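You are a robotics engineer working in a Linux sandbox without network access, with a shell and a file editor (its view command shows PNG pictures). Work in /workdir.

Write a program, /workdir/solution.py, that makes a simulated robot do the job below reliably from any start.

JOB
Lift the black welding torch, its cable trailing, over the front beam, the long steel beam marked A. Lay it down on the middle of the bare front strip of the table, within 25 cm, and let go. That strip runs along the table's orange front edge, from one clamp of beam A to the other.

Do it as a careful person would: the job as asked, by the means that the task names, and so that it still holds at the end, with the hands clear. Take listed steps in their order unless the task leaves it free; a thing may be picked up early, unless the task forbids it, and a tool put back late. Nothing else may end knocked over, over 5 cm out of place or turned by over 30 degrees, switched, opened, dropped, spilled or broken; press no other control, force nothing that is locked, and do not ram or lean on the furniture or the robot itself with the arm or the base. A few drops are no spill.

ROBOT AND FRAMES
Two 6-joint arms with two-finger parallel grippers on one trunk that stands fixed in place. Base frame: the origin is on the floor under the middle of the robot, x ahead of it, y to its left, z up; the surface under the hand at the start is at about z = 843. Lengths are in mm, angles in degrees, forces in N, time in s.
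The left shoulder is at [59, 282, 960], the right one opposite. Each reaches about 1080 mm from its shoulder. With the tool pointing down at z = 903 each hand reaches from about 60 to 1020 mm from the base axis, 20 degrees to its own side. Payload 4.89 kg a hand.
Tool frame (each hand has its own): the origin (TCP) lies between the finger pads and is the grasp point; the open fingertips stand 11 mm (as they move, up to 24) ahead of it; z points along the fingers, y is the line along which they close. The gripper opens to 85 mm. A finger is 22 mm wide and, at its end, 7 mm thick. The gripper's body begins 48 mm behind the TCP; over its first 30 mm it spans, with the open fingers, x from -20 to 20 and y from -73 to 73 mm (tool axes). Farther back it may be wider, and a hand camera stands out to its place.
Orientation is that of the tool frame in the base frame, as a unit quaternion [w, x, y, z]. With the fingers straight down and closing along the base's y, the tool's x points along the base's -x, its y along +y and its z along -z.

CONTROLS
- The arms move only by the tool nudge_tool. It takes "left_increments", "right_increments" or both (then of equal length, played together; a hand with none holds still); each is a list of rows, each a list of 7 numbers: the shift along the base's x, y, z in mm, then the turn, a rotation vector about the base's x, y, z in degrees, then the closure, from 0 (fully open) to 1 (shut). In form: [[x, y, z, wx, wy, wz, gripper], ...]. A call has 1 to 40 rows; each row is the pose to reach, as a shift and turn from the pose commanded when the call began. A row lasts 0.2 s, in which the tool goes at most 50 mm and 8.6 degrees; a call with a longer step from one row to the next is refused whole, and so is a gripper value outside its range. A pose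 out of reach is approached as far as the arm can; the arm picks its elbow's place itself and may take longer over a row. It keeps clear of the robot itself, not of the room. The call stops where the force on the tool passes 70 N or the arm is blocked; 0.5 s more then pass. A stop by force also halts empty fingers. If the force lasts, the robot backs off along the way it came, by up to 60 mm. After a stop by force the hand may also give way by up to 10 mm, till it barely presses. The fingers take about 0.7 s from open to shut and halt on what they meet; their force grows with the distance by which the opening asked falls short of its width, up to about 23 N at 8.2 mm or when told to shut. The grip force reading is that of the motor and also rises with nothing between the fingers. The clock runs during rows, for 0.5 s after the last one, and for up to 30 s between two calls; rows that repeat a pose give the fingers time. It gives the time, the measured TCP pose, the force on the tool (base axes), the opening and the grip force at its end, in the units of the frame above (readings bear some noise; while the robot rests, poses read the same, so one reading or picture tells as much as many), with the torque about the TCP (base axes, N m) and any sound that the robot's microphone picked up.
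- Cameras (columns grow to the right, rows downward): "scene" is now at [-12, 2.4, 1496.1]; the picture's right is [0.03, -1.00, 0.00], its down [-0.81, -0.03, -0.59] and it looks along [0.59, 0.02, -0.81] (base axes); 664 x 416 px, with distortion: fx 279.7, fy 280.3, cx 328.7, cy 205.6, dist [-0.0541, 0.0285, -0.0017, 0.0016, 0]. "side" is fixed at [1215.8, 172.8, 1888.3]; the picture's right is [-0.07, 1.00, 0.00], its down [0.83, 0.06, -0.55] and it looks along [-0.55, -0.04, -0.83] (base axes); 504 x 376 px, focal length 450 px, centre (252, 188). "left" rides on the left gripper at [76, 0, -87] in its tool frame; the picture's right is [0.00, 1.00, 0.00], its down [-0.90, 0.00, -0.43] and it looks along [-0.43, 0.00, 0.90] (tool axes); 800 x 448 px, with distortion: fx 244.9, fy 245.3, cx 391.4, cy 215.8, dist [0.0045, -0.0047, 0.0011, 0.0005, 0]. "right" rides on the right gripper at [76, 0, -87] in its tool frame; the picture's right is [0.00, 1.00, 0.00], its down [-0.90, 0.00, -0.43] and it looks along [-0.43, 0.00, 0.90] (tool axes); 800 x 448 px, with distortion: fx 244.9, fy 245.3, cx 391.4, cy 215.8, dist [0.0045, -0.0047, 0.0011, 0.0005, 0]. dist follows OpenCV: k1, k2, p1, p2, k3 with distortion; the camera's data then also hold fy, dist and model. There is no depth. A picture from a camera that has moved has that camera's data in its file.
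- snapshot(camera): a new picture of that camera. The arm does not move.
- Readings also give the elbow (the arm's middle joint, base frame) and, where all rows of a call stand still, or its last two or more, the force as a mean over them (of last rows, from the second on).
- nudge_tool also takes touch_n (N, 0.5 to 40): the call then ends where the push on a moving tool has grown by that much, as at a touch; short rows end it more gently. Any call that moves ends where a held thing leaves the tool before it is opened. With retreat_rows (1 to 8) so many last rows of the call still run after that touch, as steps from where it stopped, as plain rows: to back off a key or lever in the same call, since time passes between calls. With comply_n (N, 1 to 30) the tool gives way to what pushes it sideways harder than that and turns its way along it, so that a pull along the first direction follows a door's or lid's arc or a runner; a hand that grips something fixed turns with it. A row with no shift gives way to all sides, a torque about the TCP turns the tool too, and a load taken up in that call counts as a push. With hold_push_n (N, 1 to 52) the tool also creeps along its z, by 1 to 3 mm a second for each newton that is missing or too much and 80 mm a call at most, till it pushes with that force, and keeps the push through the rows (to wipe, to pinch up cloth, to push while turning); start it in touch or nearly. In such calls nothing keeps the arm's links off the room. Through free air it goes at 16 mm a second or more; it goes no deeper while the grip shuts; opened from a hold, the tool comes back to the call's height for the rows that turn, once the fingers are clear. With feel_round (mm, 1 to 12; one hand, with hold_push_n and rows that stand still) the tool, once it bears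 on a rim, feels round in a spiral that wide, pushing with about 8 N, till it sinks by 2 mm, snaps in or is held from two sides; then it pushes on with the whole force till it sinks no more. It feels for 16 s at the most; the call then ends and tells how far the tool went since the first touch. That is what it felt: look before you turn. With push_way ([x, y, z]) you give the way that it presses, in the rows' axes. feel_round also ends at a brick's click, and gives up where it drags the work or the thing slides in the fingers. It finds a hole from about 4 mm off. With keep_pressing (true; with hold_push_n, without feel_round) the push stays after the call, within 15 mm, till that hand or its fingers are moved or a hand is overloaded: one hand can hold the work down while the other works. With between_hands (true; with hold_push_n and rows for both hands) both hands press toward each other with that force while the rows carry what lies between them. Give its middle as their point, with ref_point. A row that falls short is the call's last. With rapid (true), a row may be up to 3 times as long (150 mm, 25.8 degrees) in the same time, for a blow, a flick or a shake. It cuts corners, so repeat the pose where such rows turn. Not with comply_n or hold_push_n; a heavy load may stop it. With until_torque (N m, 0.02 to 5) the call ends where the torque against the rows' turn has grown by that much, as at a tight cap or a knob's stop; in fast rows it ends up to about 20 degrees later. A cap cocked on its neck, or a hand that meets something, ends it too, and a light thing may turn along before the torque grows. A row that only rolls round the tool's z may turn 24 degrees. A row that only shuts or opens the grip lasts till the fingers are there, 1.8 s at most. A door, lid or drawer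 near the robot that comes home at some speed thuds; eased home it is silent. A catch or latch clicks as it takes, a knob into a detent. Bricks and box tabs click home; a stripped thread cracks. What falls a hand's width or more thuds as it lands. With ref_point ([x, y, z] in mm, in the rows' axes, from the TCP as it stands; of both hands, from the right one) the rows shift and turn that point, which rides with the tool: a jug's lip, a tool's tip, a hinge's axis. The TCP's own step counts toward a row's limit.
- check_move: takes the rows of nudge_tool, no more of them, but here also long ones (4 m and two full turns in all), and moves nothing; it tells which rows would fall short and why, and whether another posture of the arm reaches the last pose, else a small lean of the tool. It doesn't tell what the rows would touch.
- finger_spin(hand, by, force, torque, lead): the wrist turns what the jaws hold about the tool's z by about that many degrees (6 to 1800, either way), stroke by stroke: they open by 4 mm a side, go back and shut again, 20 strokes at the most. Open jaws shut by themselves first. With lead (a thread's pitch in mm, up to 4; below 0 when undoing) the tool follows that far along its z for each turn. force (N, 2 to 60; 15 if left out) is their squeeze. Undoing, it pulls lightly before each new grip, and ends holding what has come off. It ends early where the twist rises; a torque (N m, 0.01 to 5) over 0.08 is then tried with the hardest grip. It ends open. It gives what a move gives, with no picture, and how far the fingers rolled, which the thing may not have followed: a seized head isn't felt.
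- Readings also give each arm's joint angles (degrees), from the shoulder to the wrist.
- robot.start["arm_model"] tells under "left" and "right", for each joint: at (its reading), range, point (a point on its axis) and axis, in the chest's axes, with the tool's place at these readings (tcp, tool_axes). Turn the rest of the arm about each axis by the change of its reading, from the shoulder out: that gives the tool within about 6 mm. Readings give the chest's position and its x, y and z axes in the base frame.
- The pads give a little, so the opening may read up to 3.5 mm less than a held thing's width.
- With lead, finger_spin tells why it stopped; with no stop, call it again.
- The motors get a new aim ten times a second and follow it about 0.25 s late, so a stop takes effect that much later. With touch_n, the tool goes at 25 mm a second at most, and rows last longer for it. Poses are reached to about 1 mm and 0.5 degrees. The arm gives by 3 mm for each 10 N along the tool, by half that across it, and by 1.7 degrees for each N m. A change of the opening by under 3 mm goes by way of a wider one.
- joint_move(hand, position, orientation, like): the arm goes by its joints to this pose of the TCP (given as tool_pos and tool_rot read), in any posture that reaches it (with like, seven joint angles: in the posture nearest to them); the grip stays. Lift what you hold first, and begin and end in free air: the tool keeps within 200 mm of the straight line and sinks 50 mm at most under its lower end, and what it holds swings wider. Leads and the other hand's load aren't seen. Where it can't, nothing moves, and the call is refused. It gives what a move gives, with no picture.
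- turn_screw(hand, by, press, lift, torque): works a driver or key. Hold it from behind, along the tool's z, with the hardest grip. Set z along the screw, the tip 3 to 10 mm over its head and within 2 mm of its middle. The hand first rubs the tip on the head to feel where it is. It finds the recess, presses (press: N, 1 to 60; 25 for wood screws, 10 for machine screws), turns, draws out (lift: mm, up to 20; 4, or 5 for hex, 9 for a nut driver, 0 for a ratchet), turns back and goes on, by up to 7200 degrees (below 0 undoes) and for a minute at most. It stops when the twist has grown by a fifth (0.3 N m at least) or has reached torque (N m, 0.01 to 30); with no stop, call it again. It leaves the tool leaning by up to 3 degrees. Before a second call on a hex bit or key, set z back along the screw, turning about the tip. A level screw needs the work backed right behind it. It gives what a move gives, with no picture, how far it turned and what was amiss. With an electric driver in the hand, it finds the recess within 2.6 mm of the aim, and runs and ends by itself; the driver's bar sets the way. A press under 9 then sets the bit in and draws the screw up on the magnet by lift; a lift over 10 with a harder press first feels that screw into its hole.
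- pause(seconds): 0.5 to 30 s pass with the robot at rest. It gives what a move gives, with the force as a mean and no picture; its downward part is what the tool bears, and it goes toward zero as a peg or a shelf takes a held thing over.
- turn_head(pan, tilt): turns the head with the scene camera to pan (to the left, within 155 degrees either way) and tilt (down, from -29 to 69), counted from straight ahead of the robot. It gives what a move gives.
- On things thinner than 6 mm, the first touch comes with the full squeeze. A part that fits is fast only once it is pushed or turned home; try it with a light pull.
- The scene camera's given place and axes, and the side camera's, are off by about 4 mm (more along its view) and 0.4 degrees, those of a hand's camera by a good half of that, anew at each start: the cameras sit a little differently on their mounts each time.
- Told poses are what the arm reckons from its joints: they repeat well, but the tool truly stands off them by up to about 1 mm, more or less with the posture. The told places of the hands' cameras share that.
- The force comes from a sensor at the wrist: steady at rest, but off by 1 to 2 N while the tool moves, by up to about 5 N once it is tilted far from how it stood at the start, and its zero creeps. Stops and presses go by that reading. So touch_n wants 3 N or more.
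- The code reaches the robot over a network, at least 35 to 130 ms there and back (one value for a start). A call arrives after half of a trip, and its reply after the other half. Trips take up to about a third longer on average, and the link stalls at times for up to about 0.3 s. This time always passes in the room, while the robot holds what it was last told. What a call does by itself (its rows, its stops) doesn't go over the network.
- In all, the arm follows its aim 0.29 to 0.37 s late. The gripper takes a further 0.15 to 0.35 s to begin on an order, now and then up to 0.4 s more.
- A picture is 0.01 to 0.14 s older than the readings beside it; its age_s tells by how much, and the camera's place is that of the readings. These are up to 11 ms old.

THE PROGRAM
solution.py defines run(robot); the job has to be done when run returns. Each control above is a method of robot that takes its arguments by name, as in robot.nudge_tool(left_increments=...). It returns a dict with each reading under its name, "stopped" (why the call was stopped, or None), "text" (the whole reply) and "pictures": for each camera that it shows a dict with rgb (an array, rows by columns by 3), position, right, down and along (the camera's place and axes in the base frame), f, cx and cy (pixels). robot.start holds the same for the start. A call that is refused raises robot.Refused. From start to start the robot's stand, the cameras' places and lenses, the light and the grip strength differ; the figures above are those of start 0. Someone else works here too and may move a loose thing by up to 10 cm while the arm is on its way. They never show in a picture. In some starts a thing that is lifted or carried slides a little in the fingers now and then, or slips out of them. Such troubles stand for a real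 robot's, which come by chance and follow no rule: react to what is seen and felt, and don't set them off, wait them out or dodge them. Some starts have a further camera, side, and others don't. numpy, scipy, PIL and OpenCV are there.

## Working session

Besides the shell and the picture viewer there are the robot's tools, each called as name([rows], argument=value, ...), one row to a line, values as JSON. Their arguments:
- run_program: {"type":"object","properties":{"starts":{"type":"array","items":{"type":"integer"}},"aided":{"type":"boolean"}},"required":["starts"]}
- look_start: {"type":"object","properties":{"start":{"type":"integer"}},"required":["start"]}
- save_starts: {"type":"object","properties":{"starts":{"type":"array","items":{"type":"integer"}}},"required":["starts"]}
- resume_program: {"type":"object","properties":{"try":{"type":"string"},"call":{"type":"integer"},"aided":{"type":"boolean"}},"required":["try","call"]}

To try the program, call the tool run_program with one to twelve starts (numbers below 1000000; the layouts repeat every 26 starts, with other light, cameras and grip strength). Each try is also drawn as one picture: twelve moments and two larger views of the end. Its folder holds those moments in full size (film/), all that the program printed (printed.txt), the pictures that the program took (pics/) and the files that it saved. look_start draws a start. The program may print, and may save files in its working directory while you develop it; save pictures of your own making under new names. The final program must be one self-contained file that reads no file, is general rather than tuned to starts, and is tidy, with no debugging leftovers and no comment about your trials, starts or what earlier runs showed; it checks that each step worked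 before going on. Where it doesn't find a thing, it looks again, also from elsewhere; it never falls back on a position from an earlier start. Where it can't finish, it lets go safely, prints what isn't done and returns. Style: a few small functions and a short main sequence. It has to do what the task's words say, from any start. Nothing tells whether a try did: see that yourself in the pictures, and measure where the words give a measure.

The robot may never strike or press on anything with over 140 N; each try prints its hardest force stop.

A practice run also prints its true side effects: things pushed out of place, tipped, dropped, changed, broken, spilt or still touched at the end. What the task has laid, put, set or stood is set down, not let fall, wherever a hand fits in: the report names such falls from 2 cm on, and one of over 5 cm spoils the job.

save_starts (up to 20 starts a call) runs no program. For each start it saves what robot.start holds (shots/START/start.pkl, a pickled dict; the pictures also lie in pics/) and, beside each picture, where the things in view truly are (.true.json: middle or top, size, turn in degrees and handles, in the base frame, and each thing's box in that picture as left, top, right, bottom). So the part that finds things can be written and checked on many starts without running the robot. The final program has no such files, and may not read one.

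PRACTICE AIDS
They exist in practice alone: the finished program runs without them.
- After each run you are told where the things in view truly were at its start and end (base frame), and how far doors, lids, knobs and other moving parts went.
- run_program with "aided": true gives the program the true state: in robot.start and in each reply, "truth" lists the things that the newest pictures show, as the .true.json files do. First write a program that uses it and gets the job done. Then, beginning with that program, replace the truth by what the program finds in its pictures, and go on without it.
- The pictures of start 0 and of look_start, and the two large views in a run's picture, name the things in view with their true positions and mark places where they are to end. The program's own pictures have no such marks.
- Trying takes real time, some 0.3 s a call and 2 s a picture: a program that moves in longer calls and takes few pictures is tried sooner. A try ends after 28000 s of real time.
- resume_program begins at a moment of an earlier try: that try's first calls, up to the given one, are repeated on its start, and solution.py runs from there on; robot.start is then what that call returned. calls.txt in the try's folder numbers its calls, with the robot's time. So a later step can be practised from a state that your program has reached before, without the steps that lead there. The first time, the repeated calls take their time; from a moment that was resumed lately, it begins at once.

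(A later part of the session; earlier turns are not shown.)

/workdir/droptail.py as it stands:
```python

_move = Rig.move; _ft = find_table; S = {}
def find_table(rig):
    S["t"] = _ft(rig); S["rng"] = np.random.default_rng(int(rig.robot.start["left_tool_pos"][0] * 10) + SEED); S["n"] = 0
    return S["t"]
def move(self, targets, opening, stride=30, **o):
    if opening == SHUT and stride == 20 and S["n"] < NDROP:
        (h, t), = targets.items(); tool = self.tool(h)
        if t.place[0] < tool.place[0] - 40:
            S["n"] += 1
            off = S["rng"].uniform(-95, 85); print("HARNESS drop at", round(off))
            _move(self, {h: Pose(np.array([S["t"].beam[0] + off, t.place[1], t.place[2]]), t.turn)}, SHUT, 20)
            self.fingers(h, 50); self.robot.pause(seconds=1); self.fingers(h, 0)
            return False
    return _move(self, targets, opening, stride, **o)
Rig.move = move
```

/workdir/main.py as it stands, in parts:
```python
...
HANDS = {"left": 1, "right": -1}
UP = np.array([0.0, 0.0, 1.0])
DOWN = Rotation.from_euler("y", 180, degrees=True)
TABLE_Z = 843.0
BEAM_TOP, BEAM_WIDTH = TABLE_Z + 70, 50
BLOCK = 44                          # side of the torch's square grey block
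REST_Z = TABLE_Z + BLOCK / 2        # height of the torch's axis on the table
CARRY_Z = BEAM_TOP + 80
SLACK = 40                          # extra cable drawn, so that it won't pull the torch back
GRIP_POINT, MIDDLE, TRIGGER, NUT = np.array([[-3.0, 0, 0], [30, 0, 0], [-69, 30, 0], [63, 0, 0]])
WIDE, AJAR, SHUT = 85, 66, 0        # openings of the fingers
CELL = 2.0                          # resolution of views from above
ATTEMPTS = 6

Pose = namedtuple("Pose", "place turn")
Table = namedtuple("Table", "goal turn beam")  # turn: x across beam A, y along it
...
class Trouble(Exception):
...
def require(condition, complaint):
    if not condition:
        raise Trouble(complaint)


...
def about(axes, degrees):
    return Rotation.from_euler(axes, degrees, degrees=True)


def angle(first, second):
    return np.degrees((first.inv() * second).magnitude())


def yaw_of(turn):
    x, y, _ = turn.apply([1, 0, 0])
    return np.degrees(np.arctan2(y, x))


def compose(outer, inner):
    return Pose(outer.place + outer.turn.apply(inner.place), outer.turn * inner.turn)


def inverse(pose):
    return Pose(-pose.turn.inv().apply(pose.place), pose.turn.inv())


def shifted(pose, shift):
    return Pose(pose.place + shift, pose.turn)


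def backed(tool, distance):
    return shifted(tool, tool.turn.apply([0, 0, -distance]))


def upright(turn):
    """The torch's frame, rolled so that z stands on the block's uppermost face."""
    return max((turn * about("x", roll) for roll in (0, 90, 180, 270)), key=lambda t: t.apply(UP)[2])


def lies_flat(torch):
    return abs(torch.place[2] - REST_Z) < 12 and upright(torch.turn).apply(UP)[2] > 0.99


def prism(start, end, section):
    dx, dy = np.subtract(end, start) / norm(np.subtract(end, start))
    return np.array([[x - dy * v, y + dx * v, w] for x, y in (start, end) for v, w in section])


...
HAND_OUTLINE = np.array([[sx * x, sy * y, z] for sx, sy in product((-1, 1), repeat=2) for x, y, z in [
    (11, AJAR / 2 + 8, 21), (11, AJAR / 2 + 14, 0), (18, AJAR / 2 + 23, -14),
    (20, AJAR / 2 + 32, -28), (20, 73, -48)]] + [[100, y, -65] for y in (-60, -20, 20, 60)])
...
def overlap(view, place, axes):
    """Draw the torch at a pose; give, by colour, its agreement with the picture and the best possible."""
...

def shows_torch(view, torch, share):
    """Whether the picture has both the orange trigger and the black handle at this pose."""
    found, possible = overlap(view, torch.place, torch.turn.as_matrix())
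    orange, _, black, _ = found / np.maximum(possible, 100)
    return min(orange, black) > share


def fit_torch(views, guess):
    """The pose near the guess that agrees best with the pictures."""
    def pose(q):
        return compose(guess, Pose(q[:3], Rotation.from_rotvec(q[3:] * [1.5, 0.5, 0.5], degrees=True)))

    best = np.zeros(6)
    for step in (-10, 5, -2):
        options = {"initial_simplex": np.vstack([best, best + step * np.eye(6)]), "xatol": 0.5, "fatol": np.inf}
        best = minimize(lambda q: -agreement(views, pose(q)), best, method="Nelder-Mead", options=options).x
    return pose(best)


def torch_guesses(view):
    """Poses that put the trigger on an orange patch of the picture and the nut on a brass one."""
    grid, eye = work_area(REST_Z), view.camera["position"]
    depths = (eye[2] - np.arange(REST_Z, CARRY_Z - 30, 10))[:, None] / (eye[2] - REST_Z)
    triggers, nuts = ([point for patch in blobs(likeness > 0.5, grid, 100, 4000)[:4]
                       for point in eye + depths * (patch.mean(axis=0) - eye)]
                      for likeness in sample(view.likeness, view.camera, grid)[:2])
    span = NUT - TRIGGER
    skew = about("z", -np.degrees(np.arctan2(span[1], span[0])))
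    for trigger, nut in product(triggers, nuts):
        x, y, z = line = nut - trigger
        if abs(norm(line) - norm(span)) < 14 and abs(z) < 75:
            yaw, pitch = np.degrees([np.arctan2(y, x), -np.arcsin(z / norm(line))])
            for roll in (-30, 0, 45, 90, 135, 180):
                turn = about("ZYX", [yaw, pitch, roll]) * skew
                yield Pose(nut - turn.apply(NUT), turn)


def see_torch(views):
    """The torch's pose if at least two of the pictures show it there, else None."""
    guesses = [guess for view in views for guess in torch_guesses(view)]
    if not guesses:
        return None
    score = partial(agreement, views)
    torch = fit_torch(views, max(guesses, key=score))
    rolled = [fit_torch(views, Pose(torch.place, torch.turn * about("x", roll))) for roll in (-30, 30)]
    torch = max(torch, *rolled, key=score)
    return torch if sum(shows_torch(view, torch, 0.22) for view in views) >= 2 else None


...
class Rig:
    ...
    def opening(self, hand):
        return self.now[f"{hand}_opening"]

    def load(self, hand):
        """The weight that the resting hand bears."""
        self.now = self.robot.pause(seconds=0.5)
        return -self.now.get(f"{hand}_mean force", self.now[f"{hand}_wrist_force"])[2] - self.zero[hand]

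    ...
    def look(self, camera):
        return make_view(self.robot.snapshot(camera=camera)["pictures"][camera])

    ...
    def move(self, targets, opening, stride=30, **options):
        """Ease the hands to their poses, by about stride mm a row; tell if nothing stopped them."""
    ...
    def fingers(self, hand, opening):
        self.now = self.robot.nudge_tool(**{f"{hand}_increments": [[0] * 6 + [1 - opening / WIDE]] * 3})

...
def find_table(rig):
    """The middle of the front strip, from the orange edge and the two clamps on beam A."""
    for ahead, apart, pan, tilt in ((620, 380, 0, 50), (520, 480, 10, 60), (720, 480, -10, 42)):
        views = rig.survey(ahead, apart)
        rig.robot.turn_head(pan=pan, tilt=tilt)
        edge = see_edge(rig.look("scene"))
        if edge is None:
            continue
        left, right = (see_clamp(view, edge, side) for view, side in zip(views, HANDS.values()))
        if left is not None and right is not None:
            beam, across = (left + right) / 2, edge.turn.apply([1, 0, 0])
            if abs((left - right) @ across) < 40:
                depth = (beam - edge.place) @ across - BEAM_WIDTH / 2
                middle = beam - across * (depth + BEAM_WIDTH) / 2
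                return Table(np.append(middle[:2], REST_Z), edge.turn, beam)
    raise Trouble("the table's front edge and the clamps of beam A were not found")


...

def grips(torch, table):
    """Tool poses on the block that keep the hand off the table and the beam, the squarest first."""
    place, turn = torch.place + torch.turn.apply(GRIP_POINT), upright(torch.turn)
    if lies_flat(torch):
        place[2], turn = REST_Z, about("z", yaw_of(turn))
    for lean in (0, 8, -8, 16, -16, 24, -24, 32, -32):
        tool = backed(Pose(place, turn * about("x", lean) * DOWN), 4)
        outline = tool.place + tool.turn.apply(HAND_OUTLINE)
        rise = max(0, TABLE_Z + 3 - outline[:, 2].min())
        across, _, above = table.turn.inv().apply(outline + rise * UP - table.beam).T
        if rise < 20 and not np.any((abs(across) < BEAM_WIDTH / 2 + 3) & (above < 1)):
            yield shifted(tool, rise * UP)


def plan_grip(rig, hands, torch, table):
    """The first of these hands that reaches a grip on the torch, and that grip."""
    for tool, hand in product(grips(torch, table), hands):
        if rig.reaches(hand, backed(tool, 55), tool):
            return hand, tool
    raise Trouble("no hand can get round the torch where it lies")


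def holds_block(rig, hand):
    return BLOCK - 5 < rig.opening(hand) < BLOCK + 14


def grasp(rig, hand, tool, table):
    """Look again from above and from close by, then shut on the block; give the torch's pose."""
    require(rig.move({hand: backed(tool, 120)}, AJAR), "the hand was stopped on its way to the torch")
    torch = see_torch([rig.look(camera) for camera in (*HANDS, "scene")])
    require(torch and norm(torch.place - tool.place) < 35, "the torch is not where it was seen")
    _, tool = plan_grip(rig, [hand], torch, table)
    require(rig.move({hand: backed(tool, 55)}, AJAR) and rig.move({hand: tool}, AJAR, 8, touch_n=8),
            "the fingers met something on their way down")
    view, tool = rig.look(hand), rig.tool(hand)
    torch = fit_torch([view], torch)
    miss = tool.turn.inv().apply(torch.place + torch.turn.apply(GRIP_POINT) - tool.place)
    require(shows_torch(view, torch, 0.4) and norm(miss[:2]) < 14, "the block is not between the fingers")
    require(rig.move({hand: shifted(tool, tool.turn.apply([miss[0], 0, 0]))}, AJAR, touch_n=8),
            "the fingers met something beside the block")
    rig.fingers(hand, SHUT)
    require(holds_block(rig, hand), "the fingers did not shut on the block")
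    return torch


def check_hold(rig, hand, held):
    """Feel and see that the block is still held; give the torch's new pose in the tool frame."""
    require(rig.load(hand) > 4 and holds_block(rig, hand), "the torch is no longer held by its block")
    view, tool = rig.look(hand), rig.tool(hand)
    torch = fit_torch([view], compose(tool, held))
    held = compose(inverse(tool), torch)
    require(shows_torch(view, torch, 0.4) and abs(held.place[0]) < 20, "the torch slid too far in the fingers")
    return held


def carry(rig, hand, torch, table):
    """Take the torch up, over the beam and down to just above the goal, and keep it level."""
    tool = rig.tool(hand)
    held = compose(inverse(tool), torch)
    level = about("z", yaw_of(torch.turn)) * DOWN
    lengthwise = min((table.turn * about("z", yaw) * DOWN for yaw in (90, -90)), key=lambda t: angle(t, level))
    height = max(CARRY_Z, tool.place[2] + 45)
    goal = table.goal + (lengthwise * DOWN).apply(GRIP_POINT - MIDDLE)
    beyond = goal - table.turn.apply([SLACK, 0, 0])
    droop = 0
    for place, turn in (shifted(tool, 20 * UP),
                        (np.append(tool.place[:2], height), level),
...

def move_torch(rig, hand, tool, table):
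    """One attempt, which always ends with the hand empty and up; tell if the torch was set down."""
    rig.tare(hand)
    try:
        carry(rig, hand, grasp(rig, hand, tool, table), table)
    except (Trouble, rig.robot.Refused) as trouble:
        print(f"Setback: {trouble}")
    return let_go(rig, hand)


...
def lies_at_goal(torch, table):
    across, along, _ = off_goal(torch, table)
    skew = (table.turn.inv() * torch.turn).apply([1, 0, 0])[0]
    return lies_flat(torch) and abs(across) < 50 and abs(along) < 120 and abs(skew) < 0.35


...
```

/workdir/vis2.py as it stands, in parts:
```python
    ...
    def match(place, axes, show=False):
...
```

```bash
cd /workdir; cp main.py main_v1.py; cat > patch1.py <<'E'
s=open('main.py').read()
def rep(a,b):
    global s
    assert s.count(a)==1,(s.count(a),a)
    s=s.replace(a,b)
def between(a,b,new):
    global s
    i=s.index(a); j=s.index(b,i); s=s[:i]+new+s[j:]
rep('''GRIP_POINT, MIDDLE, TRIGGER, NUT = np.array([[-3.0, 0, 0], [30, 0, 0], [-69, 30, 0], [63, 0, 0]])
''','''GRIP_POINT, MIDDLE = np.array([[-3.0, 0, 0], [30, 0, 0]])
TRIGGER, NUT, TIP = np.array([[-69.0, 30, 0], [63, 0, 0], [236, 63, 0]])
''')
rep('ATTEMPTS = 6','ATTEMPTS = 8')
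rep('''def backed(tool, distance):''','''def at_height(place, z):
    return np.append(place[:2], z)


def backed(tool, distance):''')
rep('''    """The torch's frame, rolled so that z stands on the block's uppermost face."""
    return max((turn * about("x", roll) for roll in (0, 90, 180, 270)), key=lambda t: t.apply(UP)[2])
''','''    """The torch's frame, rolled so that z stands on the block's upper face, never opposite the trigger."""
    return max((turn * about("x", roll) for roll in (0, 180, 270)), key=lambda t: t.apply(UP)[2])
''')
rep('''def prism(start''','''def skew(torch, table):
    """The angle, seen from above, from the beam's direction to the torch's."""
    return (yaw_of(torch.turn) - yaw_of(table.turn)) % 180 - 90


def from_beam(pose, points, table):
    """How far these points of a body are behind, along and above the middle of the beam's top."""
    return table.turn.inv().apply(pose.place + pose.turn.apply(points) - table.beam).T


def prism(start''')
between('def shows_torch','def fit_torch','''def shows_torch(views, torch):
    """Whether the pictures have both the orange trigger and the black handle at this pose."""
    evidence = 0
    for view in views:
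        found, possible = overlap(view, torch.place, torch.turn.as_matrix())
        orange, _, black, _ = found / np.maximum(possible, 100)
        evidence += max(0, min(orange, black))
    return evidence > 0.4


''')
rep('''    skew = about("z", -np.degrees(np.arctan2(span[1], span[0])))
''','''    onto_span = about("z", -np.degrees(np.arctan2(span[1], span[0])))
''')
rep('[yaw, pitch, roll]) * skew','[yaw, pitch, roll]) * onto_span')
rep('''"""The torch's pose if at least two of the pictures show it there, else None."""''','''"""The torch's pose, or None if the pictures don't show it."""''')
rep('if sum(shows_torch(view, torch, 0.22) for view in views) >= 2 else','if shows_torch(views, torch) else')
rep('Table(np.append(middle[:2], REST_Z),','Table(at_height(middle, REST_Z),')
between('def grips','def plan_grip','''def grips(torch, table):
    """Tool poses on the block that keep the hand off table and beam, the squarest and deepest first."""
    place, turn = torch.place + torch.turn.apply(GRIP_POINT), upright(torch.turn)
    if lies_flat(torch):
        place, turn = at_height(place, REST_Z), about("z", yaw_of(turn))
    choices = product(range(-32, 33, 8), (-5, 0, 5), (4, 10, 16))
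    for lean, aside, back in sorted(choices, key=lambda choice: np.abs(choice).sum()):
        tool_turn = turn * about("x", lean) * DOWN
        tool = Pose(place + tool_turn.apply([0, aside, -back]), tool_turn)
        width = abs(about("x", lean).apply(BLOCK * UP)).sum() + 2 * abs(aside)
        behind, _, above = from_beam(tool, HAND_OUTLINE, table)
        ground = np.where(abs(behind) < BEAM_WIDTH / 2 + 2, 0, TABLE_Z - BEAM_TOP)
        if width < AJAR - 4 and np.all(above > ground + 1):
            yield tool


''')
between('def grasp(','def move_torch','''def grasp(rig, hand, tool, table):
    """Look again from above and from close by, then shut on the block; give its pose in the tool frame."""
    require(rig.move({hand: backed(tool, 120)}, AJAR), "the hand was stopped on its way to the torch")
    torch = see_torch([rig.look(camera) for camera in (*HANDS, "scene")])
    require(torch and norm(torch.place - tool.place) < 40, "the torch is not where it was seen")
    _, tool = plan_grip(rig, [hand], torch, table)
    require(rig.move({hand: backed(tool, 55)}, AJAR), "the hand was stopped above the torch")
    if not rig.move({hand: tool}, AJAR, 8, touch_n=8):
        rig.move({hand: backed(rig.tool(hand), 3)}, AJAR)
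    views, tool = [rig.look(hand)], rig.tool(hand)
    torch = fit_torch(views, torch)
    miss = tool.turn.inv().apply(torch.place + torch.turn.apply(GRIP_POINT) - tool.place)
    require(shows_torch(views, torch) and norm(miss[:2]) < 15 and miss[2] < 24,
            "the block is not between the fingers")
    require(rig.move({hand: shifted(tool, tool.turn.apply([miss[0], 0, 0]))}, AJAR, touch_n=8),
            "the fingers met something beside the block")
    rig.fingers(hand, SHUT)
    require(holds_block(rig, hand), "the fingers did not shut on the block")
    return compose(inverse(rig.tool(hand)), torch)


def unhook(rig, hand, held, table):
    """If the nozzle lies where it could catch under the beam, slide the torch parallel to it and clear."""
    tool = rig.tool(hand)
    torch = compose(tool, held)
    (block, tip), _, above = from_beam(torch, [GRIP_POINT, TIP], table)
    side = np.sign(block)
    if above.max() < -20 and side * tip < 2 * BEAM_WIDTH:
        tool = Pose(tool.place + 2 * UP, about("z", -skew(torch, table)) * tool.turn)
        tip, _, _ = from_beam(compose(tool, held), TIP, table)
        away = table.turn.apply([side * max(0, BEAM_WIDTH - side * tip), 0, 0])
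        require(rig.move({hand: shifted(tool, away)}, SHUT, 8, touch_n=20), "the nozzle is stuck at the beam")


def haul(rig, hand, held, target, **options):
    """Move, then feel and see that the block is still held; give its new pose in the tool frame."""
    require(rig.move({hand: target}, SHUT, 20, **options), f"the carry ended early: {rig.now['stopped']}")
    require(rig.load(hand) > 4 and holds_block(rig, hand), "the torch is no longer held by its block")
    views, tool = [rig.look(hand)], rig.tool(hand)
    torch = fit_torch(views, compose(tool, held))
    held = compose(inverse(tool), torch)
    require(shows_torch(views, torch) and abs(held.place[0]) < 20, "the torch slid too far in the fingers")
    return held


def levelled(held, place, heading):
    """A tool pose that points the torch this way, tilted to make up for any droop in the fingers."""
    droop = np.clip(-np.degrees(np.arcsin(held.turn.apply([1, 0, 0])[2])), -25, 25)
    return Pose(place, heading * DOWN * about("y", droop if abs(droop) > 5 else 0))


def carry(rig, hand, held, table):
    """Take the torch up, over the beam and down to just above the goal."""
    held = haul(rig, hand, held, shifted(rig.tool(hand), 20 * UP))
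    tool = rig.tool(hand)
    torch = compose(tool, held)
    heading = about("z", yaw_of(torch.turn))
    lengthwise = about("z", -skew(torch, table)) * heading
    height = max(CARRY_Z, tool.place[2] + 25)
    goal = table.goal + lengthwise.apply(GRIP_POINT - MIDDLE)
    beyond = goal - table.turn.apply([SLACK, 0, 0])
    held = haul(rig, hand, held, levelled(held, at_height(tool.place, height), heading), touch_n=10)
    held = haul(rig, hand, held, levelled(held, at_height(beyond, height), lengthwise))
    haul(rig, hand, held, levelled(held, goal + 30 * UP, lengthwise))


def set_down(rig, hand):
    """Lower what is held until its weight is off the hand; tell if that worked."""
    tool = rig.tool(hand)
    if rig.load(hand) > 4:
        rig.move({hand: Pose(at_height(tool.place, REST_Z), tool.turn)}, SHUT, 4, touch_n=8)
    for _ in range(60):
        if rig.load(hand) < 2:
            return rig.opening(hand) > 5
        rig.move({hand: shifted(rig.tool(hand), -2 * UP)}, SHUT)
    return False


def let_go(rig, hand):
    """Set down whatever the hand holds, open it and take it up; tell if something was set down."""
    laid = 5 < rig.opening(hand) < AJAR - 4 and set_down(rig, hand)
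    rig.fingers(hand, AJAR)
    rig.move({hand: backed(rig.tool(hand), 60)}, AJAR, 12)
    tool = rig.tool(hand)
    rig.move({hand: Pose(at_height(tool.place, CARRY_Z + 70), tool.turn)}, AJAR)
    return laid


''')
rep('''        carry(rig, hand, grasp(rig, hand, tool, table), table)
''','''        held = grasp(rig, hand, tool, table)
        unhook(rig, hand, held, table)
        carry(rig, hand, held, table)
''')
rep('''    skew = (table.turn.inv() * torch.turn).apply([1, 0, 0])[0]
''','')
rep('abs(skew) < 0.35','abs(skew(torch, table)) < 20')
open('main.py','w').write(s)
E
python patch1.py; cat > t4.py <<'E'
import numpy as np, main as M
from scipy.spatial.transform import Rotation as R
table=M.Table(np.array([424,60,865.]),R.identity(),np.array([575,60,913.]))
cases=[([503,-20,905],[123,19,25]),([502,-24,912],[123,18,23]),([642,34,895],[100,-10,14]),([502,-16,900],[112,17,20]),([750,40,865],[90,0,0])]
cases+=[([600+d,40,865],[90,0,0]) for d in (30,35,40,45,50,55,60,70)]
for p,e in cases:
    t=M.Pose(np.array(p,float),M.about('ZYX',e)); G=list(M.grips(t,table))
    def d(g):
        h=M.compose(M.inverse(g),t); return (int(round(M.angle(g.turn,t.turn*M.DOWN))),*h.place.round()[1:].astype(int).tolist())
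    print(p,e,len(G),[d(g) for g in G[:5]])
E
python t4.py
```

```text
[503, -20, 905] [123, 19, 25] 8 [(8, -5, 4), (8, -5, 10), (8, -5, 16), (16, 0, 16), (24, 0, 10)]
[502, -24, 912] [123, 18, 23] 15 [(0, -5, 10), (8, -5, 4), (16, 0, 4), (0, -5, 16), (8, -5, 10)]
[642, 34, 895] [100, -10, 14] 10 [(0, 5, 10), (0, 5, 16), (8, 5, 10), (8, 5, 16), (8, 5, 16)]
[502, -16, 900] [112, 17, 20] 7 [(8, -5, 10), (8, -5, 16), (16, 0, 16), (24, 0, 10), (24, 0, 16)]
[750, 40, 865] [90, 0, 0] 23 [(0, 0, 4), (0, 5, 4), (0, -5, 4), (0, 0, 10), (0, 5, 10)]
[630, 40, 865] [90, 0, 0] 0 []
[635, 40, 865] [90, 0, 0] 0 []
[640, 40, 865] [90, 0, 0] 0 []
[645, 40, 865] [90, 0, 0] 0 []
[650, 40, 865] [90, 0, 0] 2 [(8, 5, 16), (16, 0, 16)]
[655, 40, 865] [90, 0, 0] 3 [(8, 0, 16), (8, 5, 16), (16, 0, 16)]
[660, 40, 865] [90, 0, 0] 5 [(8, 5, 10), (8, 0, 16), (8, 5, 16), (8, -5, 16), (16, 0, 16)]
[670, 40, 865] [90, 0, 0] 14 [(0, 0, 4), (0, 5, 4), (0, 0, 10), (0, 5, 10), (0, 0, 16)]
```

```bash
cd /workdir; sed -i 's/(-5, 0, 5), (4, 10, 16))/(-5, 0, 5), (4, 10, 16, 21))/; s/miss\[2\] < 24/miss[2] < 27/' main.py; python t4.py; (cat main.py logtail.py droptail.py; echo "SEED=0; NDROP=2") > solution.py
```

```text
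[503, -20, 905] [123, 19, 25] 13 [(8, -5, 4), (8, -5, 10), (8, 0, 21), (8, -5, 16), (16, 0, 16)]
[502, -24, 912] [123, 18, 23] 23 [(0, -5, 10), (8, -5, 4), (16, 0, 4), (0, 0, 21), (0, -5, 16)]
[642, 34, 895] [100, -10, 14] 17 [(0, 5, 10), (0, 5, 16), (8, 5, 10), (0, 5, 21), (8, 5, 16)]
[502, -16, 900] [112, 17, 20] 12 [(8, -5, 10), (8, 0, 21), (8, -5, 16), (16, 0, 16), (24, 0, 10)]
[750, 40, 865] [90, 0, 0] 36 [(0, 0, 4), (0, 5, 4), (0, -5, 4), (0, 0, 10), (0, 5, 10)]
[630, 40, 865] [90, 0, 0] 0 []
[635, 40, 865] [90, 0, 0] 0 []
[640, 40, 865] [90, 0, 0] 1 [(24, 0, 21)]
[645, 40, 865] [90, 0, 0] 2 [(16, 0, 21), (24, 0, 21)]
[650, 40, 865] [90, 0, 0] 5 [(8, 5, 16), (16, 0, 16), (8, 5, 21), (16, 0, 21), (24, 0, 21)]
[655, 40, 865] [90, 0, 0] 7 [(8, 0, 16), (8, 5, 16), (8, 0, 21), (16, 0, 16), (8, 5, 21)]
[660, 40, 865] [90, 0, 0] 10 [(8, 5, 10), (8, 0, 16), (8, 5, 16), (8, 0, 21), (8, -5, 16)]
[670, 40, 865] [90, 0, 0] 22 [(0, 0, 4), (0, 5, 4), (0, 0, 10), (0, 5, 10), (0, 0, 16)]
```

run_program(starts=[0,1,2,5,7], aided=true)

```text
start 0: the program ran to its end; ended at 226 s after 153 calls; force stops 0; side effects: none; picture: runs/009_start0/film.png
truly, at the start (base frame, mm): welding torch middle [774.0, 64.0, 865.0], turned -145.0 degrees; fixture table front strip top [468.0, 80.0, 843.0], turned -90.0 degrees; steel beam middle [625.0, 135.0, 888.0], turned -90.0 degrees; spattered gas nozzle middle [757.0, 250.0, 865.0], turned -145.0 degrees; short square tube middle [830.0, -460.0, 878.0], turned -90.0 degrees; torch trigger middle [771.0, -27.0, 865.0], turned to -0.0 degrees (shut 0.0, open 9.0); front right clamp arm middle [580.0, -630.0, 951.0], turned to -0.4 degrees (shut -6.0, open 95.0)
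truly, at the end (base frame, mm): welding torch middle [443.0, 62.0, 865.0], turned -145.0 degrees; fixture table front strip top [468.0, 80.0, 843.0], turned -90.0 degrees; spattered gas nozzle middle [426.0, 248.0, 863.0], turned -145.0 degrees; front right clamp arm middle [580.0, -630.0, 951.0], turned to -0.4 degrees (shut -6.0, open 95.0); steel beam middle [625.0, 135.0, 888.0], turned -90.0 degrees; front clamp lever middle [266.0, -484.0, 810.0], turned to 40.0 degrees (shut -40.0, open 40.0)
truly, parts that move: torch trigger turns from 0 (shut) to 9 (open) degrees: -0 at the start, -0 to -0 on the way, -0 at the end; front right clamp arm turns from -6 (shut) to 95 (open) degrees: -0.4 at the start, -0.4 to -0.4 on the way, -0.4 at the end; middle right clamp arm turns from -6 (shut) to 95 (open) degrees: -0.7 at the start, -0.7 to -0.7 on the way, -0.7 at the end; front left clamp arm turns from -6 (shut) to 95 (open) degrees: -0.4 at the start, -0.4 to -0.4 on the way, -0.4 at the end; back centre clamp arm turns from -6 (shut) to 95 (open) degrees: -0.4 at the start, -0.4 to -0.4 on the way, -0.4 at the end; front clamp lever turns from -40 (shut) to 40 (open) degrees: 40 at the start, 40 to 40 on the way, 40 at the end
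Setback: the carry ended early: stopped in row 5 (left hand): the held thing left the tool; the commanded pose is now the measured one
Setback: the carry ended early: stopped in row 6 (left hand): the held thing left the tool; the commanded pose is now the measured one
HARNESS drop at -38
Setback: the carry ended early: None
HARNESS drop at 10
Setback: the carry ended early: None
Done: the torch lies 11 mm from the middle of the strip.

start 1: the program ran to its end; ended at 151 s after 105 calls; force stops 0; side effects: none; picture: runs/009_start1/film.png
truly, at the start (base frame, mm): welding torch middle [724.0, 14.0, 865.0], turned -145.0 degrees; fixture table front strip top [418.0, 30.0, 843.0], turned -90.0 degrees; steel beam middle [575.0, 85.0, 888.0], turned -90.0 degrees; spattered gas nozzle middle [707.0, 200.0, 865.0], turned -145.0 degrees; torch trigger middle [721.0, -77.0, 865.0], turned to -0.0 degrees (shut 0.0, open 9.0)
truly, at the end (base frame, mm): welding torch middle [394.0, 7.0, 865.0], turned -142.0 degrees; fixture table front strip top [418.0, 30.0, 843.0], turned -90.0 degrees; spattered gas nozzle middle [368.0, 193.0, 866.0], turned -145.0 degrees; front right clamp arm middle [530.0, -680.0, 951.0], turned to -0.4 degrees (shut -6.0, open 95.0); front left clamp arm middle [530.0, 700.0, 951.0], turned to -0.4 degrees (shut -6.0, open 95.0); steel beam middle [575.0, 85.0, 888.0], turned -90.0 degrees
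truly, parts that move: torch trigger turns from 0 (shut) to 9 (open) degrees: -0 at the start, -0 to -0 on the way, -0 at the end; front right clamp arm turns from -6 (shut) to 95 (open) degrees: -0.4 at the start, -0.4 to -0.4 on the way, -0.4 at the end; front left clamp arm turns from -6 (shut) to 95 (open) degrees: -0.4 at the start, -0.4 to -0.4 on the way, -0.4 at the end; back centre clamp arm turns from -6 (shut) to 95 (open) degrees: -0.4 at the start, -0.4 to -0.4 on the way, -0.4 at the end
HARNESS drop at -26
Setback: the carry ended early: None
HARNESS drop at -90
Setback: the carry ended early: None
Done: the torch lies 9 mm from the middle of the strip.

start 2: the program ran to its end; ended at 144 s after 105 calls; force stops 0; side effects: none; picture: runs/009_start2/film.png
truly, at the start (base frame, mm): welding torch middle [724.0, 64.0, 865.0], turned -145.0 degrees; fixture table front strip top [418.0, 80.0, 843.0], turned -90.0 degrees; steel beam middle [575.0, 135.0, 888.0], turned -90.0 degrees; spattered gas nozzle middle [707.0, 250.0, 865.0], turned -145.0 degrees; torch trigger middle [721.0, -27.0, 865.0], turned to -0.0 degrees (shut 0.0, open 9.0); short square tube middle [780.0, -460.0, 878.0], turned -90.0 degrees; front right clamp arm middle [530.0, -630.0, 951.0], turned to -0.4 degrees (shut -6.0, open 95.0)
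truly, at the end (base frame, mm): welding torch middle [394.0, 58.0, 865.0], turned -144.0 degrees; fixture table front strip top [418.0, 80.0, 843.0], turned -90.0 degrees; front right clamp arm middle [530.0, -630.0, 951.0], turned to -0.4 degrees (shut -6.0, open 95.0); spattered gas nozzle middle [375.0, 243.0, 864.0], turned -144.0 degrees; steel beam middle [575.0, 135.0, 888.0], turned -90.0 degrees
truly, parts that move: torch trigger turns from 0 (shut) to 9 (open) degrees: -0 at the start, -0 to -0 on the way, -0 at the end; front right clamp arm turns from -6 (shut) to 95 (open) degrees: -0.4 at the start, -0.4 to -0.4 on the way, -0.4 at the end; middle right clamp arm turns from -6 (shut) to 95 (open) degrees: -0.7 at the start, -0.7 to -0.7 on the way, -0.7 at the end; back centre clamp arm turns from -6 (shut) to 95 (open) degrees: -0.4 at the start, -0.4 to -0.4 on the way, -0.4 at the end; front left clamp arm turns from -6 (shut) to 95 (open) degrees: -0.4 at the start, -0.4 to -0.4 on the way, -0.4 at the end
HARNESS drop at 69
Setback: the carry ended early: None
HARNESS drop at -10
Setback: the carry ended early: None
Done: the torch lies 5 mm from the middle of the strip.

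start 5: the program ran to its end; ended at 261 s after 179 calls; force stops 0; side effects: torch was dropped, not set down; welding torch was let fall 6 cm into its place; picture: runs/009_start5/film.png
truly, at the start (base frame, mm): welding torch middle [724.0, 64.0, 865.0], turned -145.0 degrees; fixture table front strip top [418.0, 80.0, 843.0], turned -90.0 degrees; spattered gas nozzle middle [707.0, 250.0, 865.0], turned -145.0 degrees; steel beam middle [575.0, 135.0, 888.0], turned -90.0 degrees; tee joint test piece middle [850.0, 550.0, 865.0], turned -87.0 degrees; torch trigger middle [721.0, -27.0, 865.0], turned to -0.0 degrees (shut 0.0, open 9.0); front left clamp arm middle [530.0, 750.0, 951.0], turned to -0.4 degrees (shut -6.0, open 95.0); short square tube middle [740.0, 710.0, 878.0], turned -90.0 degrees; front right clamp arm middle [530.0, -630.0, 951.0], turned to -0.4 degrees (shut -6.0, open 95.0); short square tube middle [780.0, -460.0, 878.0], turned -90.0 degrees
truly, at the end (base frame, mm): welding torch middle [398.0, 56.0, 865.0], turned -145.0 degrees; fixture table front strip top [418.0, 80.0, 843.0], turned -90.0 degrees; front right clamp arm middle [530.0, -630.0, 951.0], turned to -0.4 degrees (shut -6.0, open 95.0); spattered gas nozzle middle [382.0, 243.0, 863.0], turned -146.0 degrees; steel beam middle [575.0, 135.0, 888.0], turned -90.0 degrees; front left clamp arm middle [530.0, 750.0, 951.0], turned to -0.4 degrees (shut -6.0, open 95.0)
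truly, parts that move: torch trigger turns from 0 (shut) to 9 (open) degrees: -0 at the start, -0 to -0 on the way, -0 at the end; front left clamp arm turns from -6 (shut) to 95 (open) degrees: -0.4 at the start, -0.4 to -0.4 on the way, -0.4 at the end; front right clamp arm turns from -6 (shut) to 95 (open) degrees: -0.4 at the start, -0.4 to -0.4 on the way, -0.4 at the end; middle right clamp arm turns from -6 (shut) to 95 (open) degrees: -0.7 at the start, -0.7 to -0.7 on the way, -0.7 at the end; back centre clamp arm turns from -6 (shut) to 95 (open) degrees: -0.4 at the start, -0.4 to -0.4 on the way, -0.4 at the end
Setback: the carry ended early: stopped in row 6 (left hand): the force on the tool changed by as much as was asked; the commanded pose now lies on the row's line, as far along as the tool got
HARNESS drop at 27
Setback: the carry ended early: None
HARNESS drop at 72
Setback: the carry ended early: None
Setback: the carry ended early: stopped in row 5 (left hand): the held thing left the tool; the commanded pose is now the measured one
Setback: the carry ended early: stopped in row 15 (left hand): the held thing left the tool; the commanded pose is now the measured one
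Done: the torch lies 12 mm from the middle of the strip.

start 7: the program ran to its end; ended at 93 s after 67 calls; force stops 0; side effects: torch was dropped, not set down; welding torch was let fall 8 cm into its place; picture: runs/009_start7/film.png
truly, at the start (base frame, mm): welding torch middle [724.0, 14.0, 865.0], turned -145.0 degrees; fixture table front strip top [418.0, 30.0, 843.0], turned -90.0 degrees; steel beam middle [575.0, 85.0, 888.0], turned -90.0 degrees; torch trigger middle [721.0, -77.0, 865.0], turned to -0.0 degrees (shut 0.0, open 9.0); spattered gas nozzle middle [707.0, 200.0, 865.0], turned -145.0 degrees
truly, at the end (base frame, mm): welding torch middle [484.0, 11.0, 903.0], turned -133.0 degrees; fixture table front strip top [418.0, 30.0, 843.0], turned -90.0 degrees; front right clamp arm middle [530.0, -680.0, 951.0], turned to -0.4 degrees (shut -6.0, open 95.0); spattered gas nozzle middle [420.0, 180.0, 855.0], turned -134.0 degrees; torch trigger middle [506.0, -73.0, 932.0], turned to -0.0 degrees (shut 0.0, open 9.0); front left clamp arm middle [530.0, 700.0, 951.0], turned to -0.4 degrees (shut -6.0, open 95.0); steel beam middle [575.0, 85.0, 888.0], turned -90.0 degrees
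truly, parts that move: torch trigger turns from 0 (shut) to 9 (open) degrees: -0 at the start, -0 to -0 on the way, -0 at the end; front right clamp arm turns from -6 (shut) to 95 (open) degrees: -0.4 at the start, -0.4 to -0.4 on the way, -0.4 at the end; front left clamp arm turns from -6 (shut) to 95 (open) degrees: -0.4 at the start, -0.4 to -0.4 on the way, -0.4 at the end; back centre clamp arm turns from -6 (shut) to 95 (open) degrees: -0.4 at the start, -0.4 to -0.4 on the way, -0.4 at the end
HARNESS drop at -15
Setback: the carry ended early: None
HARNESS drop at -52
Setback: the carry ended early: None
Not done: the torch is not known to be laid on the front strip (no hand can get round the torch where it lies).
```

```bash
cd /workdir; cut -c1-200 runs/009_start5/log.txt | sed -n '20,50p;125,180p'
```

```text
21 21.9 nudge l [750.0, 37.7, 869.4] [-0.46, 0.16, 0.69] 44.1 25.4   
22 23.2 nudge l [750.8, 38.0, 888.9] [0.1, 0.2, -9.7] 44.1 25.3   
23 24.2 pause  [751.2, 38.1, 888.6] [0.17, -0.1, -9.88] 44.1 25.5   
24    snap 10 left ([[751.0, -38.0, 884.0]], -145.0, [0.0, 0.0, 1.0])
25 29.1 nudge l [750.7, 37.5, 980.3] [-0.6, 0.2, 0.5] 46.4 0.1 stopped in row 6 (left hand): the force on the tool changed by as much thud 
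26 30.1 pause  [750.8, 37.5, 979.9] [-0.52, 0.23, 0.45] 0.0 18.6   
27 31.2 pause  [750.8, 37.5, 980.0] [-0.34, 0.25, 0.38] 0.0 18.9   
28 33.1 nudge l [750.8, 37.5, 980.0] [-0.37, 0.26, 0.4] 66.3 0.0   
29 35.0 nudge l [750.8, 37.5, 1040.0] [-0.3, 0.0, -0.2] 66.3 0.0   
30 36.1 nudge l [750.0, 38.4, 1062.3] [-0.2, 0.3, -0.2] 66.3 0.0   
31 40.6 nudge lr [620.1, 380.0, 1198.5] [0.2, 0.0, 0.0] 85.0 0.0   
32    snap 11 left ([[790.0, -29.0, 865.0]], -137.0, None)
33    snap 12 right ([[790.0, -29.0, 865.0]], -137.0, None)
34    snap 13 scene ([[790.0, -29.0, 865.0]], -137.0, None)
35    check ['left'] every row is in reach
36 43.3 pause  [620.1, 379.7, 1198.7] [0.07, 0.08, 0.04] 85.0 0.0   
37 48.2 nudge l [780.9, 41.2, 988.8] [-0.4, 0.3, 0.0] 66.3 0.1   
38    snap 14 left ([[790.0, -29.0, 865.0]], -137.0, [0.0, 0.0, 1.0])
39    snap 15 right ([[790.0, -29.0, 865.0]], -137.0, [0.0, 0.0, 1.0])
40    snap 16 scene ([[790.0, -29.0, 865.0]], -137.0, [0.0, 0.0, 1.0])
41    check ['left'] every row is in reach
42 52.0 nudge l [780.1, 46.2, 923.7] [-0.6, 0.2, 0.2] 66.3 0.1   
43 55.0 nudge l [779.5, 45.8, 868.7] [-0.3, -0.2, 0.5] 66.3 0.0   
44    snap 17 left ([[790.0, -29.0, 865.0]], -137.0, [0.0, 0.0, 1.0])
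45 56.5 nudge l [779.6, 46.8, 869.2] [-0.8, 0.0, 0.4] 66.3 0.1   
46 58.8 nudge l [779.8, 46.8, 869.3] [-0.35, -0.01, 0.58] 44.1 25.6   
47 60.2 nudge l [779.4, 46.6, 888.7] [-0.3, 0.0, -9.4] 44.1 26.1   
48 61.2 pause  [779.6, 46.7, 888.9] [-0.46, 0.06, -9.46] 44.1 25.8   
49    snap 18 left ([[790.0, -30.0, 885.0]], -137.0, [0.0, 0.0, 1.0])
50 66.4 nudge l [780.1, 46.3, 992.4] [1.5, 0.0, -10.7] 44.1 25.5   
51 67.4 pause  [780.1, 46.3, 992.5] [1.37, -0.03, -10.65] 44.1 26.2   
126 181.6 nudge l [660.7, 44.5, 899.9] [-0.5, 1.4, 0.3] 65.9 0.0   
127 184.2 nudge l [660.0, 44.5, 899.9] [-0.98, 1.16, 0.15] 44.1 25.8   
128 185.6 nudge l [660.5, 44.9, 919.4] [0.3, 0.7, -10.0] 44.1 25.5   
129 186.6 pause  [660.5, 44.7, 919.4] [0.02, 0.76, -9.95] 44.1 25.9   
130    snap 44 left ([[686.0, -25.0, 898.0]], -124.0, [0.18, -0.13, 0.97])
131 190.6 nudge l [660.8, 44.8, 992.2] [1.0, 0.3, -10.7] 44.1 25.6   
132 191.6 pause  [660.8, 44.8, 992.3] [1.04, 0.22, -10.73] 44.1 25.8   
133    snap 45 left ([[689.0, -27.0, 985.0]], -124.0, [-0.01, -0.01, 1.0])
134 195.5 nudge l [390.6, 35.4, 993.7] [-0.7, -0.3, 0.3] 0.0 20.8 stopped in row 15 (left hand): the held thing left the tool; the comma thud 
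135 197.8 nudge l [390.8, 35.3, 993.8] [-1.03, 0.1, 0.29] 66.3 0.0   
136 200.1 nudge l [389.9, 35.3, 1054.2] [-0.4, 0.6, -0.4] 66.3 0.1   
137 201.2 nudge l [390.0, 35.2, 1062.5] [-0.4, -0.2, 0.1] 66.3 0.1   
138 205.9 nudge lr [459.9, 380.5, 1198.5] [-0.4, -0.3, 0.2] 85.0 0.1   
139    snap 46 left ([[443.0, -69.0, 883.0]], -110.0, [0.07, 0.23, 0.97])
140    snap 47 right ([[443.0, -69.0, 883.0]], -110.0, [0.07, 0.23, 0.97])
141    snap 48 scene ([[443.0, -69.0, 883.0]], -110.0, [0.07, 0.23, 0.97])
142    check ['right'] every row is in reach
143 208.9 pause  [460.0, 380.6, 1198.5] [-0.44, -0.14, 0.36] 85.0 0.1   
144 215.1 nudge r [416.4, 20.2, 994.9] [0.5, -0.2, 0.4] 66.3 0.1   
145    snap 49 left ([[443.0, -69.0, 883.0]], -110.0, [0.07, 0.23, 0.97])
146    snap 50 right ([[443.0, -69.0, 883.0]], -110.0, [0.07, 0.23, 0.97])
147    snap 51 scene ([[443.0, -69.0, 883.0]], -110.0, [0.07, 0.23, 0.97])
148    check ['right'] every row is in reach
149 218.7 nudge r [404.2, 5.9, 933.6] [0.6, -0.4, 0.7] 65.9 0.0   
150 221.8 nudge r [400.4, -5.4, 880.9] [0.5, -0.3, 0.6] 65.9 0.2   
151    snap 52 right ([[443.0, -69.0, 883.0]], -110.0, [0.07, 0.23, 0.97])
152 223.2 nudge r [398.0, -3.2, 879.9] [0.7, 0.2, 0.6] 66.3 0.0   
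153 225.8 nudge r [397.5, -3.5, 880.3] [-1.56, -2.67, 1.39] 44.1 25.8   
154 227.1 nudge r [398.0, -2.9, 899.9] [1.9, 0.0, -9.5] 44.1 25.8   
155 228.2 pause  [398.3, -3.1, 899.9] [1.75, -0.08, -9.7] 44.1 25.5   
156    snap 53 right ([[444.0, -68.0, 902.0]], -109.0, [0.08, 0.23, 0.97])
157 233.0 nudge r [398.6, -3.6, 993.1] [1.4, -0.4, -10.2] 44.1 25.8   
158 234.0 pause  [398.4, -3.6, 993.1] [1.24, 0.15, -10.33] 44.1 25.5   
159    snap 54 right ([[447.0, -66.0, 972.0]], -108.0, [0.05, -0.08, 1.0])
160 236.9 nudge r [383.7, 35.5, 993.4] [2.4, -0.6, -10.0] 44.1 25.4   
161 237.9 pause  [383.3, 35.7, 993.2] [2.39, -0.28, -10.18] 44.1 25.4   
162    snap 55 right ([[385.0, -45.0, 978.0]], -144.0, [-0.01, -0.03, 1.0])
163 240.3 nudge r [423.1, 35.2, 894.9] [0.5, 0.2, -9.4] 44.1 25.3   
164 241.4 pause  [423.5, 35.1, 895.0] [0.45, 0.01, -9.36] 44.1 25.9   
165    snap 56 right ([[423.0, -46.0, 882.0]], -145.0, [0.0, 0.0, 1.0])
166 242.7 pause  [423.5, 35.1, 895.0] [0.63, -0.17, -9.44] 44.1 25.4   
167 244.7 nudge r [423.7, 34.8, 878.2] [1.4, 0.0, -8.7] 44.1 25.9 stopped in row 7 (right hand): the force on the tool changed by as muc  
168 245.7 pause  [423.7, 34.8, 878.4] [1.45, 0.15, -8.56] 44.1 25.6   
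169 246.8 nudge r [424.0, 34.8, 878.1] [0.8, -0.5, -4.2] 44.1 25.9   
170 247.9 pause  [423.9, 34.8, 878.1] [0.94, -0.12, -4.16] 44.1 25.7   
171 249.0 nudge r [423.9, 34.7, 878.1] [3.0, -1.2, 1.6] 44.1 25.3   
172 250.0 pause  [423.9, 34.7, 878.1] [2.9, -1.06, 1.2] 44.1 25.4   
173 252.8 nudge r [424.0, 34.6, 878.1] [0.39, -0.13, -1.28] 65.5 0.0   
174 254.7 nudge r [423.5, 41.6, 933.8] [0.5, 0.0, 0.1] 65.5 0.0   
175 256.6 nudge r [423.7, 41.6, 1062.9] [0.0, -0.3, 0.0] 65.5 0.1   
176 261.1 nudge lr [460.2, 380.5, 1198.4] [-0.5, 0.2, -0.1] 85.0 0.0   
177    snap 57 left ([[424.0, -46.0, 865.0]], -145.0, None)
178    snap 58 right ([[424.0, -46.0, 865.0]], -145.0, None)
179    snap 59 scene ([[424.0, -46.0, 865.0]], -145.0, None)
```

```bash
cd /workdir; grep -n -B4 -A1 "left the tool" runs/009_start0/log.txt | cut -c1-200; tail -8 runs/009_start7/log.txt | cut -c1-200; grep snap runs/009_start1/log.txt | grep scene
```

```text
20-21 23.2 nudge l [800.6, 31.4, 869.6] [-0.54, 0.23, 0.37] 43.9 23.5   
21-22 24.6 nudge l [800.7, 32.0, 889.1] [0.4, -0.5, -10.0] 43.9 22.8   
22-23 25.7 pause  [800.9, 32.0, 888.9] [0.1, -0.23, -10.1] 43.9 22.9   
23-24    snap 10 left ([[801.0, -38.0, 884.0]], -145.0, [0.0, 0.0, 1.0])
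24:25 29.5 nudge l [801.0, 32.0, 950.7] [-0.1, 0.3, 0.2] 0.0 18.1 stopped in row 5 (left hand): the held thing left the tool; the comman thud 
25-26 31.5 nudge l [800.9, 31.9, 950.7] [0.0, 0.06, 0.37] 66.5 0.1   
--
44-45 59.6 nudge l [791.7, 31.3, 868.5] [-0.7, -0.4, -2.6] 43.9 22.8   
45-46 61.0 nudge l [791.5, 31.5, 890.6] [0.8, -0.3, -9.5] 43.9 22.8   
46-47 62.1 pause  [792.0, 31.7, 890.2] [0.93, 0.15, -10.14] 43.9 23.2   
47-48    snap 18 left ([[793.0, -39.0, 887.0]], -144.0, [0.0, 0.0, 1.0])
48:49 66.6 nudge l [792.0, 31.7, 970.0] [-0.5, -0.1, -0.1] 0.0 18.2 stopped in row 6 (left hand): the held thing left the tool; the comman  
49-50 68.8 nudge l [791.9, 31.6, 970.6] [-0.34, 0.21, 0.32] 66.7 0.2   
60 82.9 nudge r [521.5, -14.0, 993.1] [-0.22, 0.03, -0.28] 0.0 29.8   
61 85.0 nudge r [521.5, -14.1, 993.1] [-0.23, -0.1, -0.38] 66.1 0.1   
62 87.1 nudge r [521.1, -14.0, 1053.3] [0.2, 0.1, -0.6] 66.1 0.1   
63 88.3 nudge r [521.2, -13.9, 1063.2] [-0.3, -0.1, -0.5] 66.1 0.1   
64 92.8 nudge lr [460.4, 379.9, 1198.3] [0.1, -0.3, -0.4] 85.3 0.1   
65    snap 21 left ([[535.0, -80.0, 923.0]], -133.0, [0.35, 0.38, 0.85])
66    snap 22 right ([[535.0, -80.0, 923.0]], -133.0, [0.35, 0.38, 0.85])
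67    snap 23 scene ([[535.0, -80.0, 923.0]], -133.0, [0.35, 0.38, 0.85])
5    snap 2 scene ([[750.0, -88.0, 865.0]], -145.0, None)
9    snap 5 scene ([[750.0, -88.0, 865.0]], -145.0, None)
15    snap 8 scene ([[750.0, -88.0, 865.0]], -145.0, [0.0, 0.0, 1.0])
38    snap 14 scene ([[541.0, -83.0, 929.0]], -118.0, [0.21, 0.47, 0.86])
44    snap 17 scene ([[541.0, -83.0, 929.0]], -118.0, [0.21, 0.47, 0.86])
67    snap 23 scene ([[452.0, -116.0, 872.0]], -123.0, [-0.01, 0.07, 1.0])
73    snap 26 scene ([[452.0, -116.0, 872.0]], -123.0, [-0.01, 0.07, 1.0])
105    snap 34 scene ([[425.0, -94.0, 865.0]], -142.0, None)
```

```bash
cd /workdir; cat > hands.py <<'E'
import sys,re
for run in sys.argv[1:]:
    print('==',run); prev=None; want=False
    for l in open(f'runs/{run}/log.txt'):
        m=re.match(r'(\d+) ([\d.]+) nudge ([lr]) \[(.*?)\] \[(.*?)\] ([\d.]+) ([\d.]+)(.*)',l)
        if m:
            held=38<float(m[6])<60 and float(m[7])>10
            if held and not prev: print(' grip',m[1],m[3],m[4])
            if prev and not held: print('   free',m[1],m[3],m[4],m[6],m[8][:90]); want=True
            prev=held
        elif want and 'scene' in l: print('      lies',l.split('scene')[1].strip()); want=False
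E
python hands.py 009_start5 009_start0 009_start1 009_start2 008_start3
```

```text
== 009_start5
 grip 21 l 750.0, 37.7, 869.4
   free 25 l 750.7, 37.5, 980.3 46.4  stopped in row 6 (left hand): the force on the tool changed by as much thud 
      lies ([[790.0, -29.0, 865.0]], -137.0, None)
 grip 46 l 779.8, 46.8, 869.3
   free 54 l 602.9, 35.4, 993.6 49.5    
      lies ([[691.0, -26.0, 882.0]], -118.0, None)
 grip 75 l 655.5, 38.6, 904.4
   free 83 l 647.5, 34.8, 994.3 49.5    
      lies ([[664.0, -34.0, 878.0]], -131.0, None)
 grip 104 l 652.6, 38.7, 900.1
   free 108 l 653.7, 39.6, 993.8 0.0  stopped in row 5 (left hand): the held thing left the tool; the comman  
      lies ([[685.0, -26.0, 878.0]], -124.0, None)
 grip 127 l 660.0, 44.5, 899.9
   free 134 l 390.6, 35.4, 993.7 0.0  stopped in row 15 (left hand): the held thing left the tool; the comma thud 
      lies ([[443.0, -69.0, 883.0]], -110.0, [0.07, 0.23, 0.97])
 grip 153 r 397.5, -3.5, 880.3
   free 173 r 424.0, 34.6, 878.1 65.5    
      lies ([[424.0, -46.0, 865.0]], -145.0, None)
== 009_start0
 grip 21 l 800.6, 31.4, 869.6
   free 25 l 801.0, 32.0, 950.7 0.0  stopped in row 5 (left hand): the held thing left the tool; the comman thud 
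      lies ([[803.0, -39.0, 865.0]], -136.0, None)
 grip 44 l 791.5, 31.1, 868.5
   free 49 l 792.0, 31.7, 970.0 0.0  stopped in row 6 (left hand): the held thing left the tool; the comman  
      lies ([[795.0, -35.0, 866.0]], -130.0, None)
 grip 68 l 775.5, 36.2, 869.5
   free 77 l 583.0, 36.1, 993.7 49.7    
      lies ([[587.0, -27.0, 926.0]], -121.0, None)
 grip 98 l 552.5, 39.1, 925.4
   free 106 l 631.1, 36.0, 993.2 49.9    
      lies ([[679.0, -18.0, 925.0]], -101.0, None)
 grip 127 l 627.4, 34.5, 943.0
   free 147 l 470.2, 36.4, 874.7 65.5    
      lies ([[470.0, -41.0, 865.0]], -145.0, None)
== 009_start1
 grip 21 r 749.7, -15.4, 868.9
   free 29 r 544.0, -22.2, 993.2 50.3    
      lies ([[541.0, -83.0, 929.0]], -118.0, [0.21, 0.47, 0.86])
 grip 50 r 503.7, -16.3, 928.7
   free 58 r 480.4, -21.9, 993.2 50.3   thud 
      lies ([[452.0, -116.0, 872.0]], -123.0, [-0.01, 0.07, 1.0])
 grip 79 r 425.4, -49.5, 869.4
   free 99 r 421.2, -21.5, 869.3 66.7    
      lies ([[425.0, -94.0, 865.0]], -142.0, None)
== 009_start2
 grip 21 l 750.2, 35.7, 868.8
   free 29 l 641.0, 30.5, 993.5 49.6    
      lies ([[658.0, -40.0, 878.0]], -134.0, None)
 grip 50 l 648.9, 30.8, 900.4
   free 58 l 561.2, 31.1, 993.6 49.6   thud 
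      lies ([[604.0, -20.0, 931.0]], -100.0, None)
 grip 79 l 550.1, 33.1, 940.8
   free 99 l 420.3, 31.0, 869.9 65.6    
      lies ([[421.0, -45.0, 865.0]], -144.0, None)
== 008_start3
 grip 23 l 800.7, 38.0, 873.6
   free 31 l 684.9, 31.5, 993.0 49.6   thud 
      lies ([[769.0, -26.0, 865.0]], -143.0, None)
 grip 52 l 767.8, 51.3, 876.6
   free 60 l 588.4, 31.2, 994.0 50.0    
      lies ([[584.0, -39.0, 924.0]], -117.0, [0.53, 0.56, 0.63])
 grip 81 l 546.4, 25.0, 898.0
   free 89 l 546.2, 31.2, 992.9 49.6   thud 
      lies ([[543.0, -68.0, 879.0]], -135.0, None)
 grip 110 l 529.8, 7.0, 872.7
   free 130 l 473.7, 31.2, 873.3 65.5    
      lies ([[474.0, -45.0, 865.0]], -145.0, None)
```

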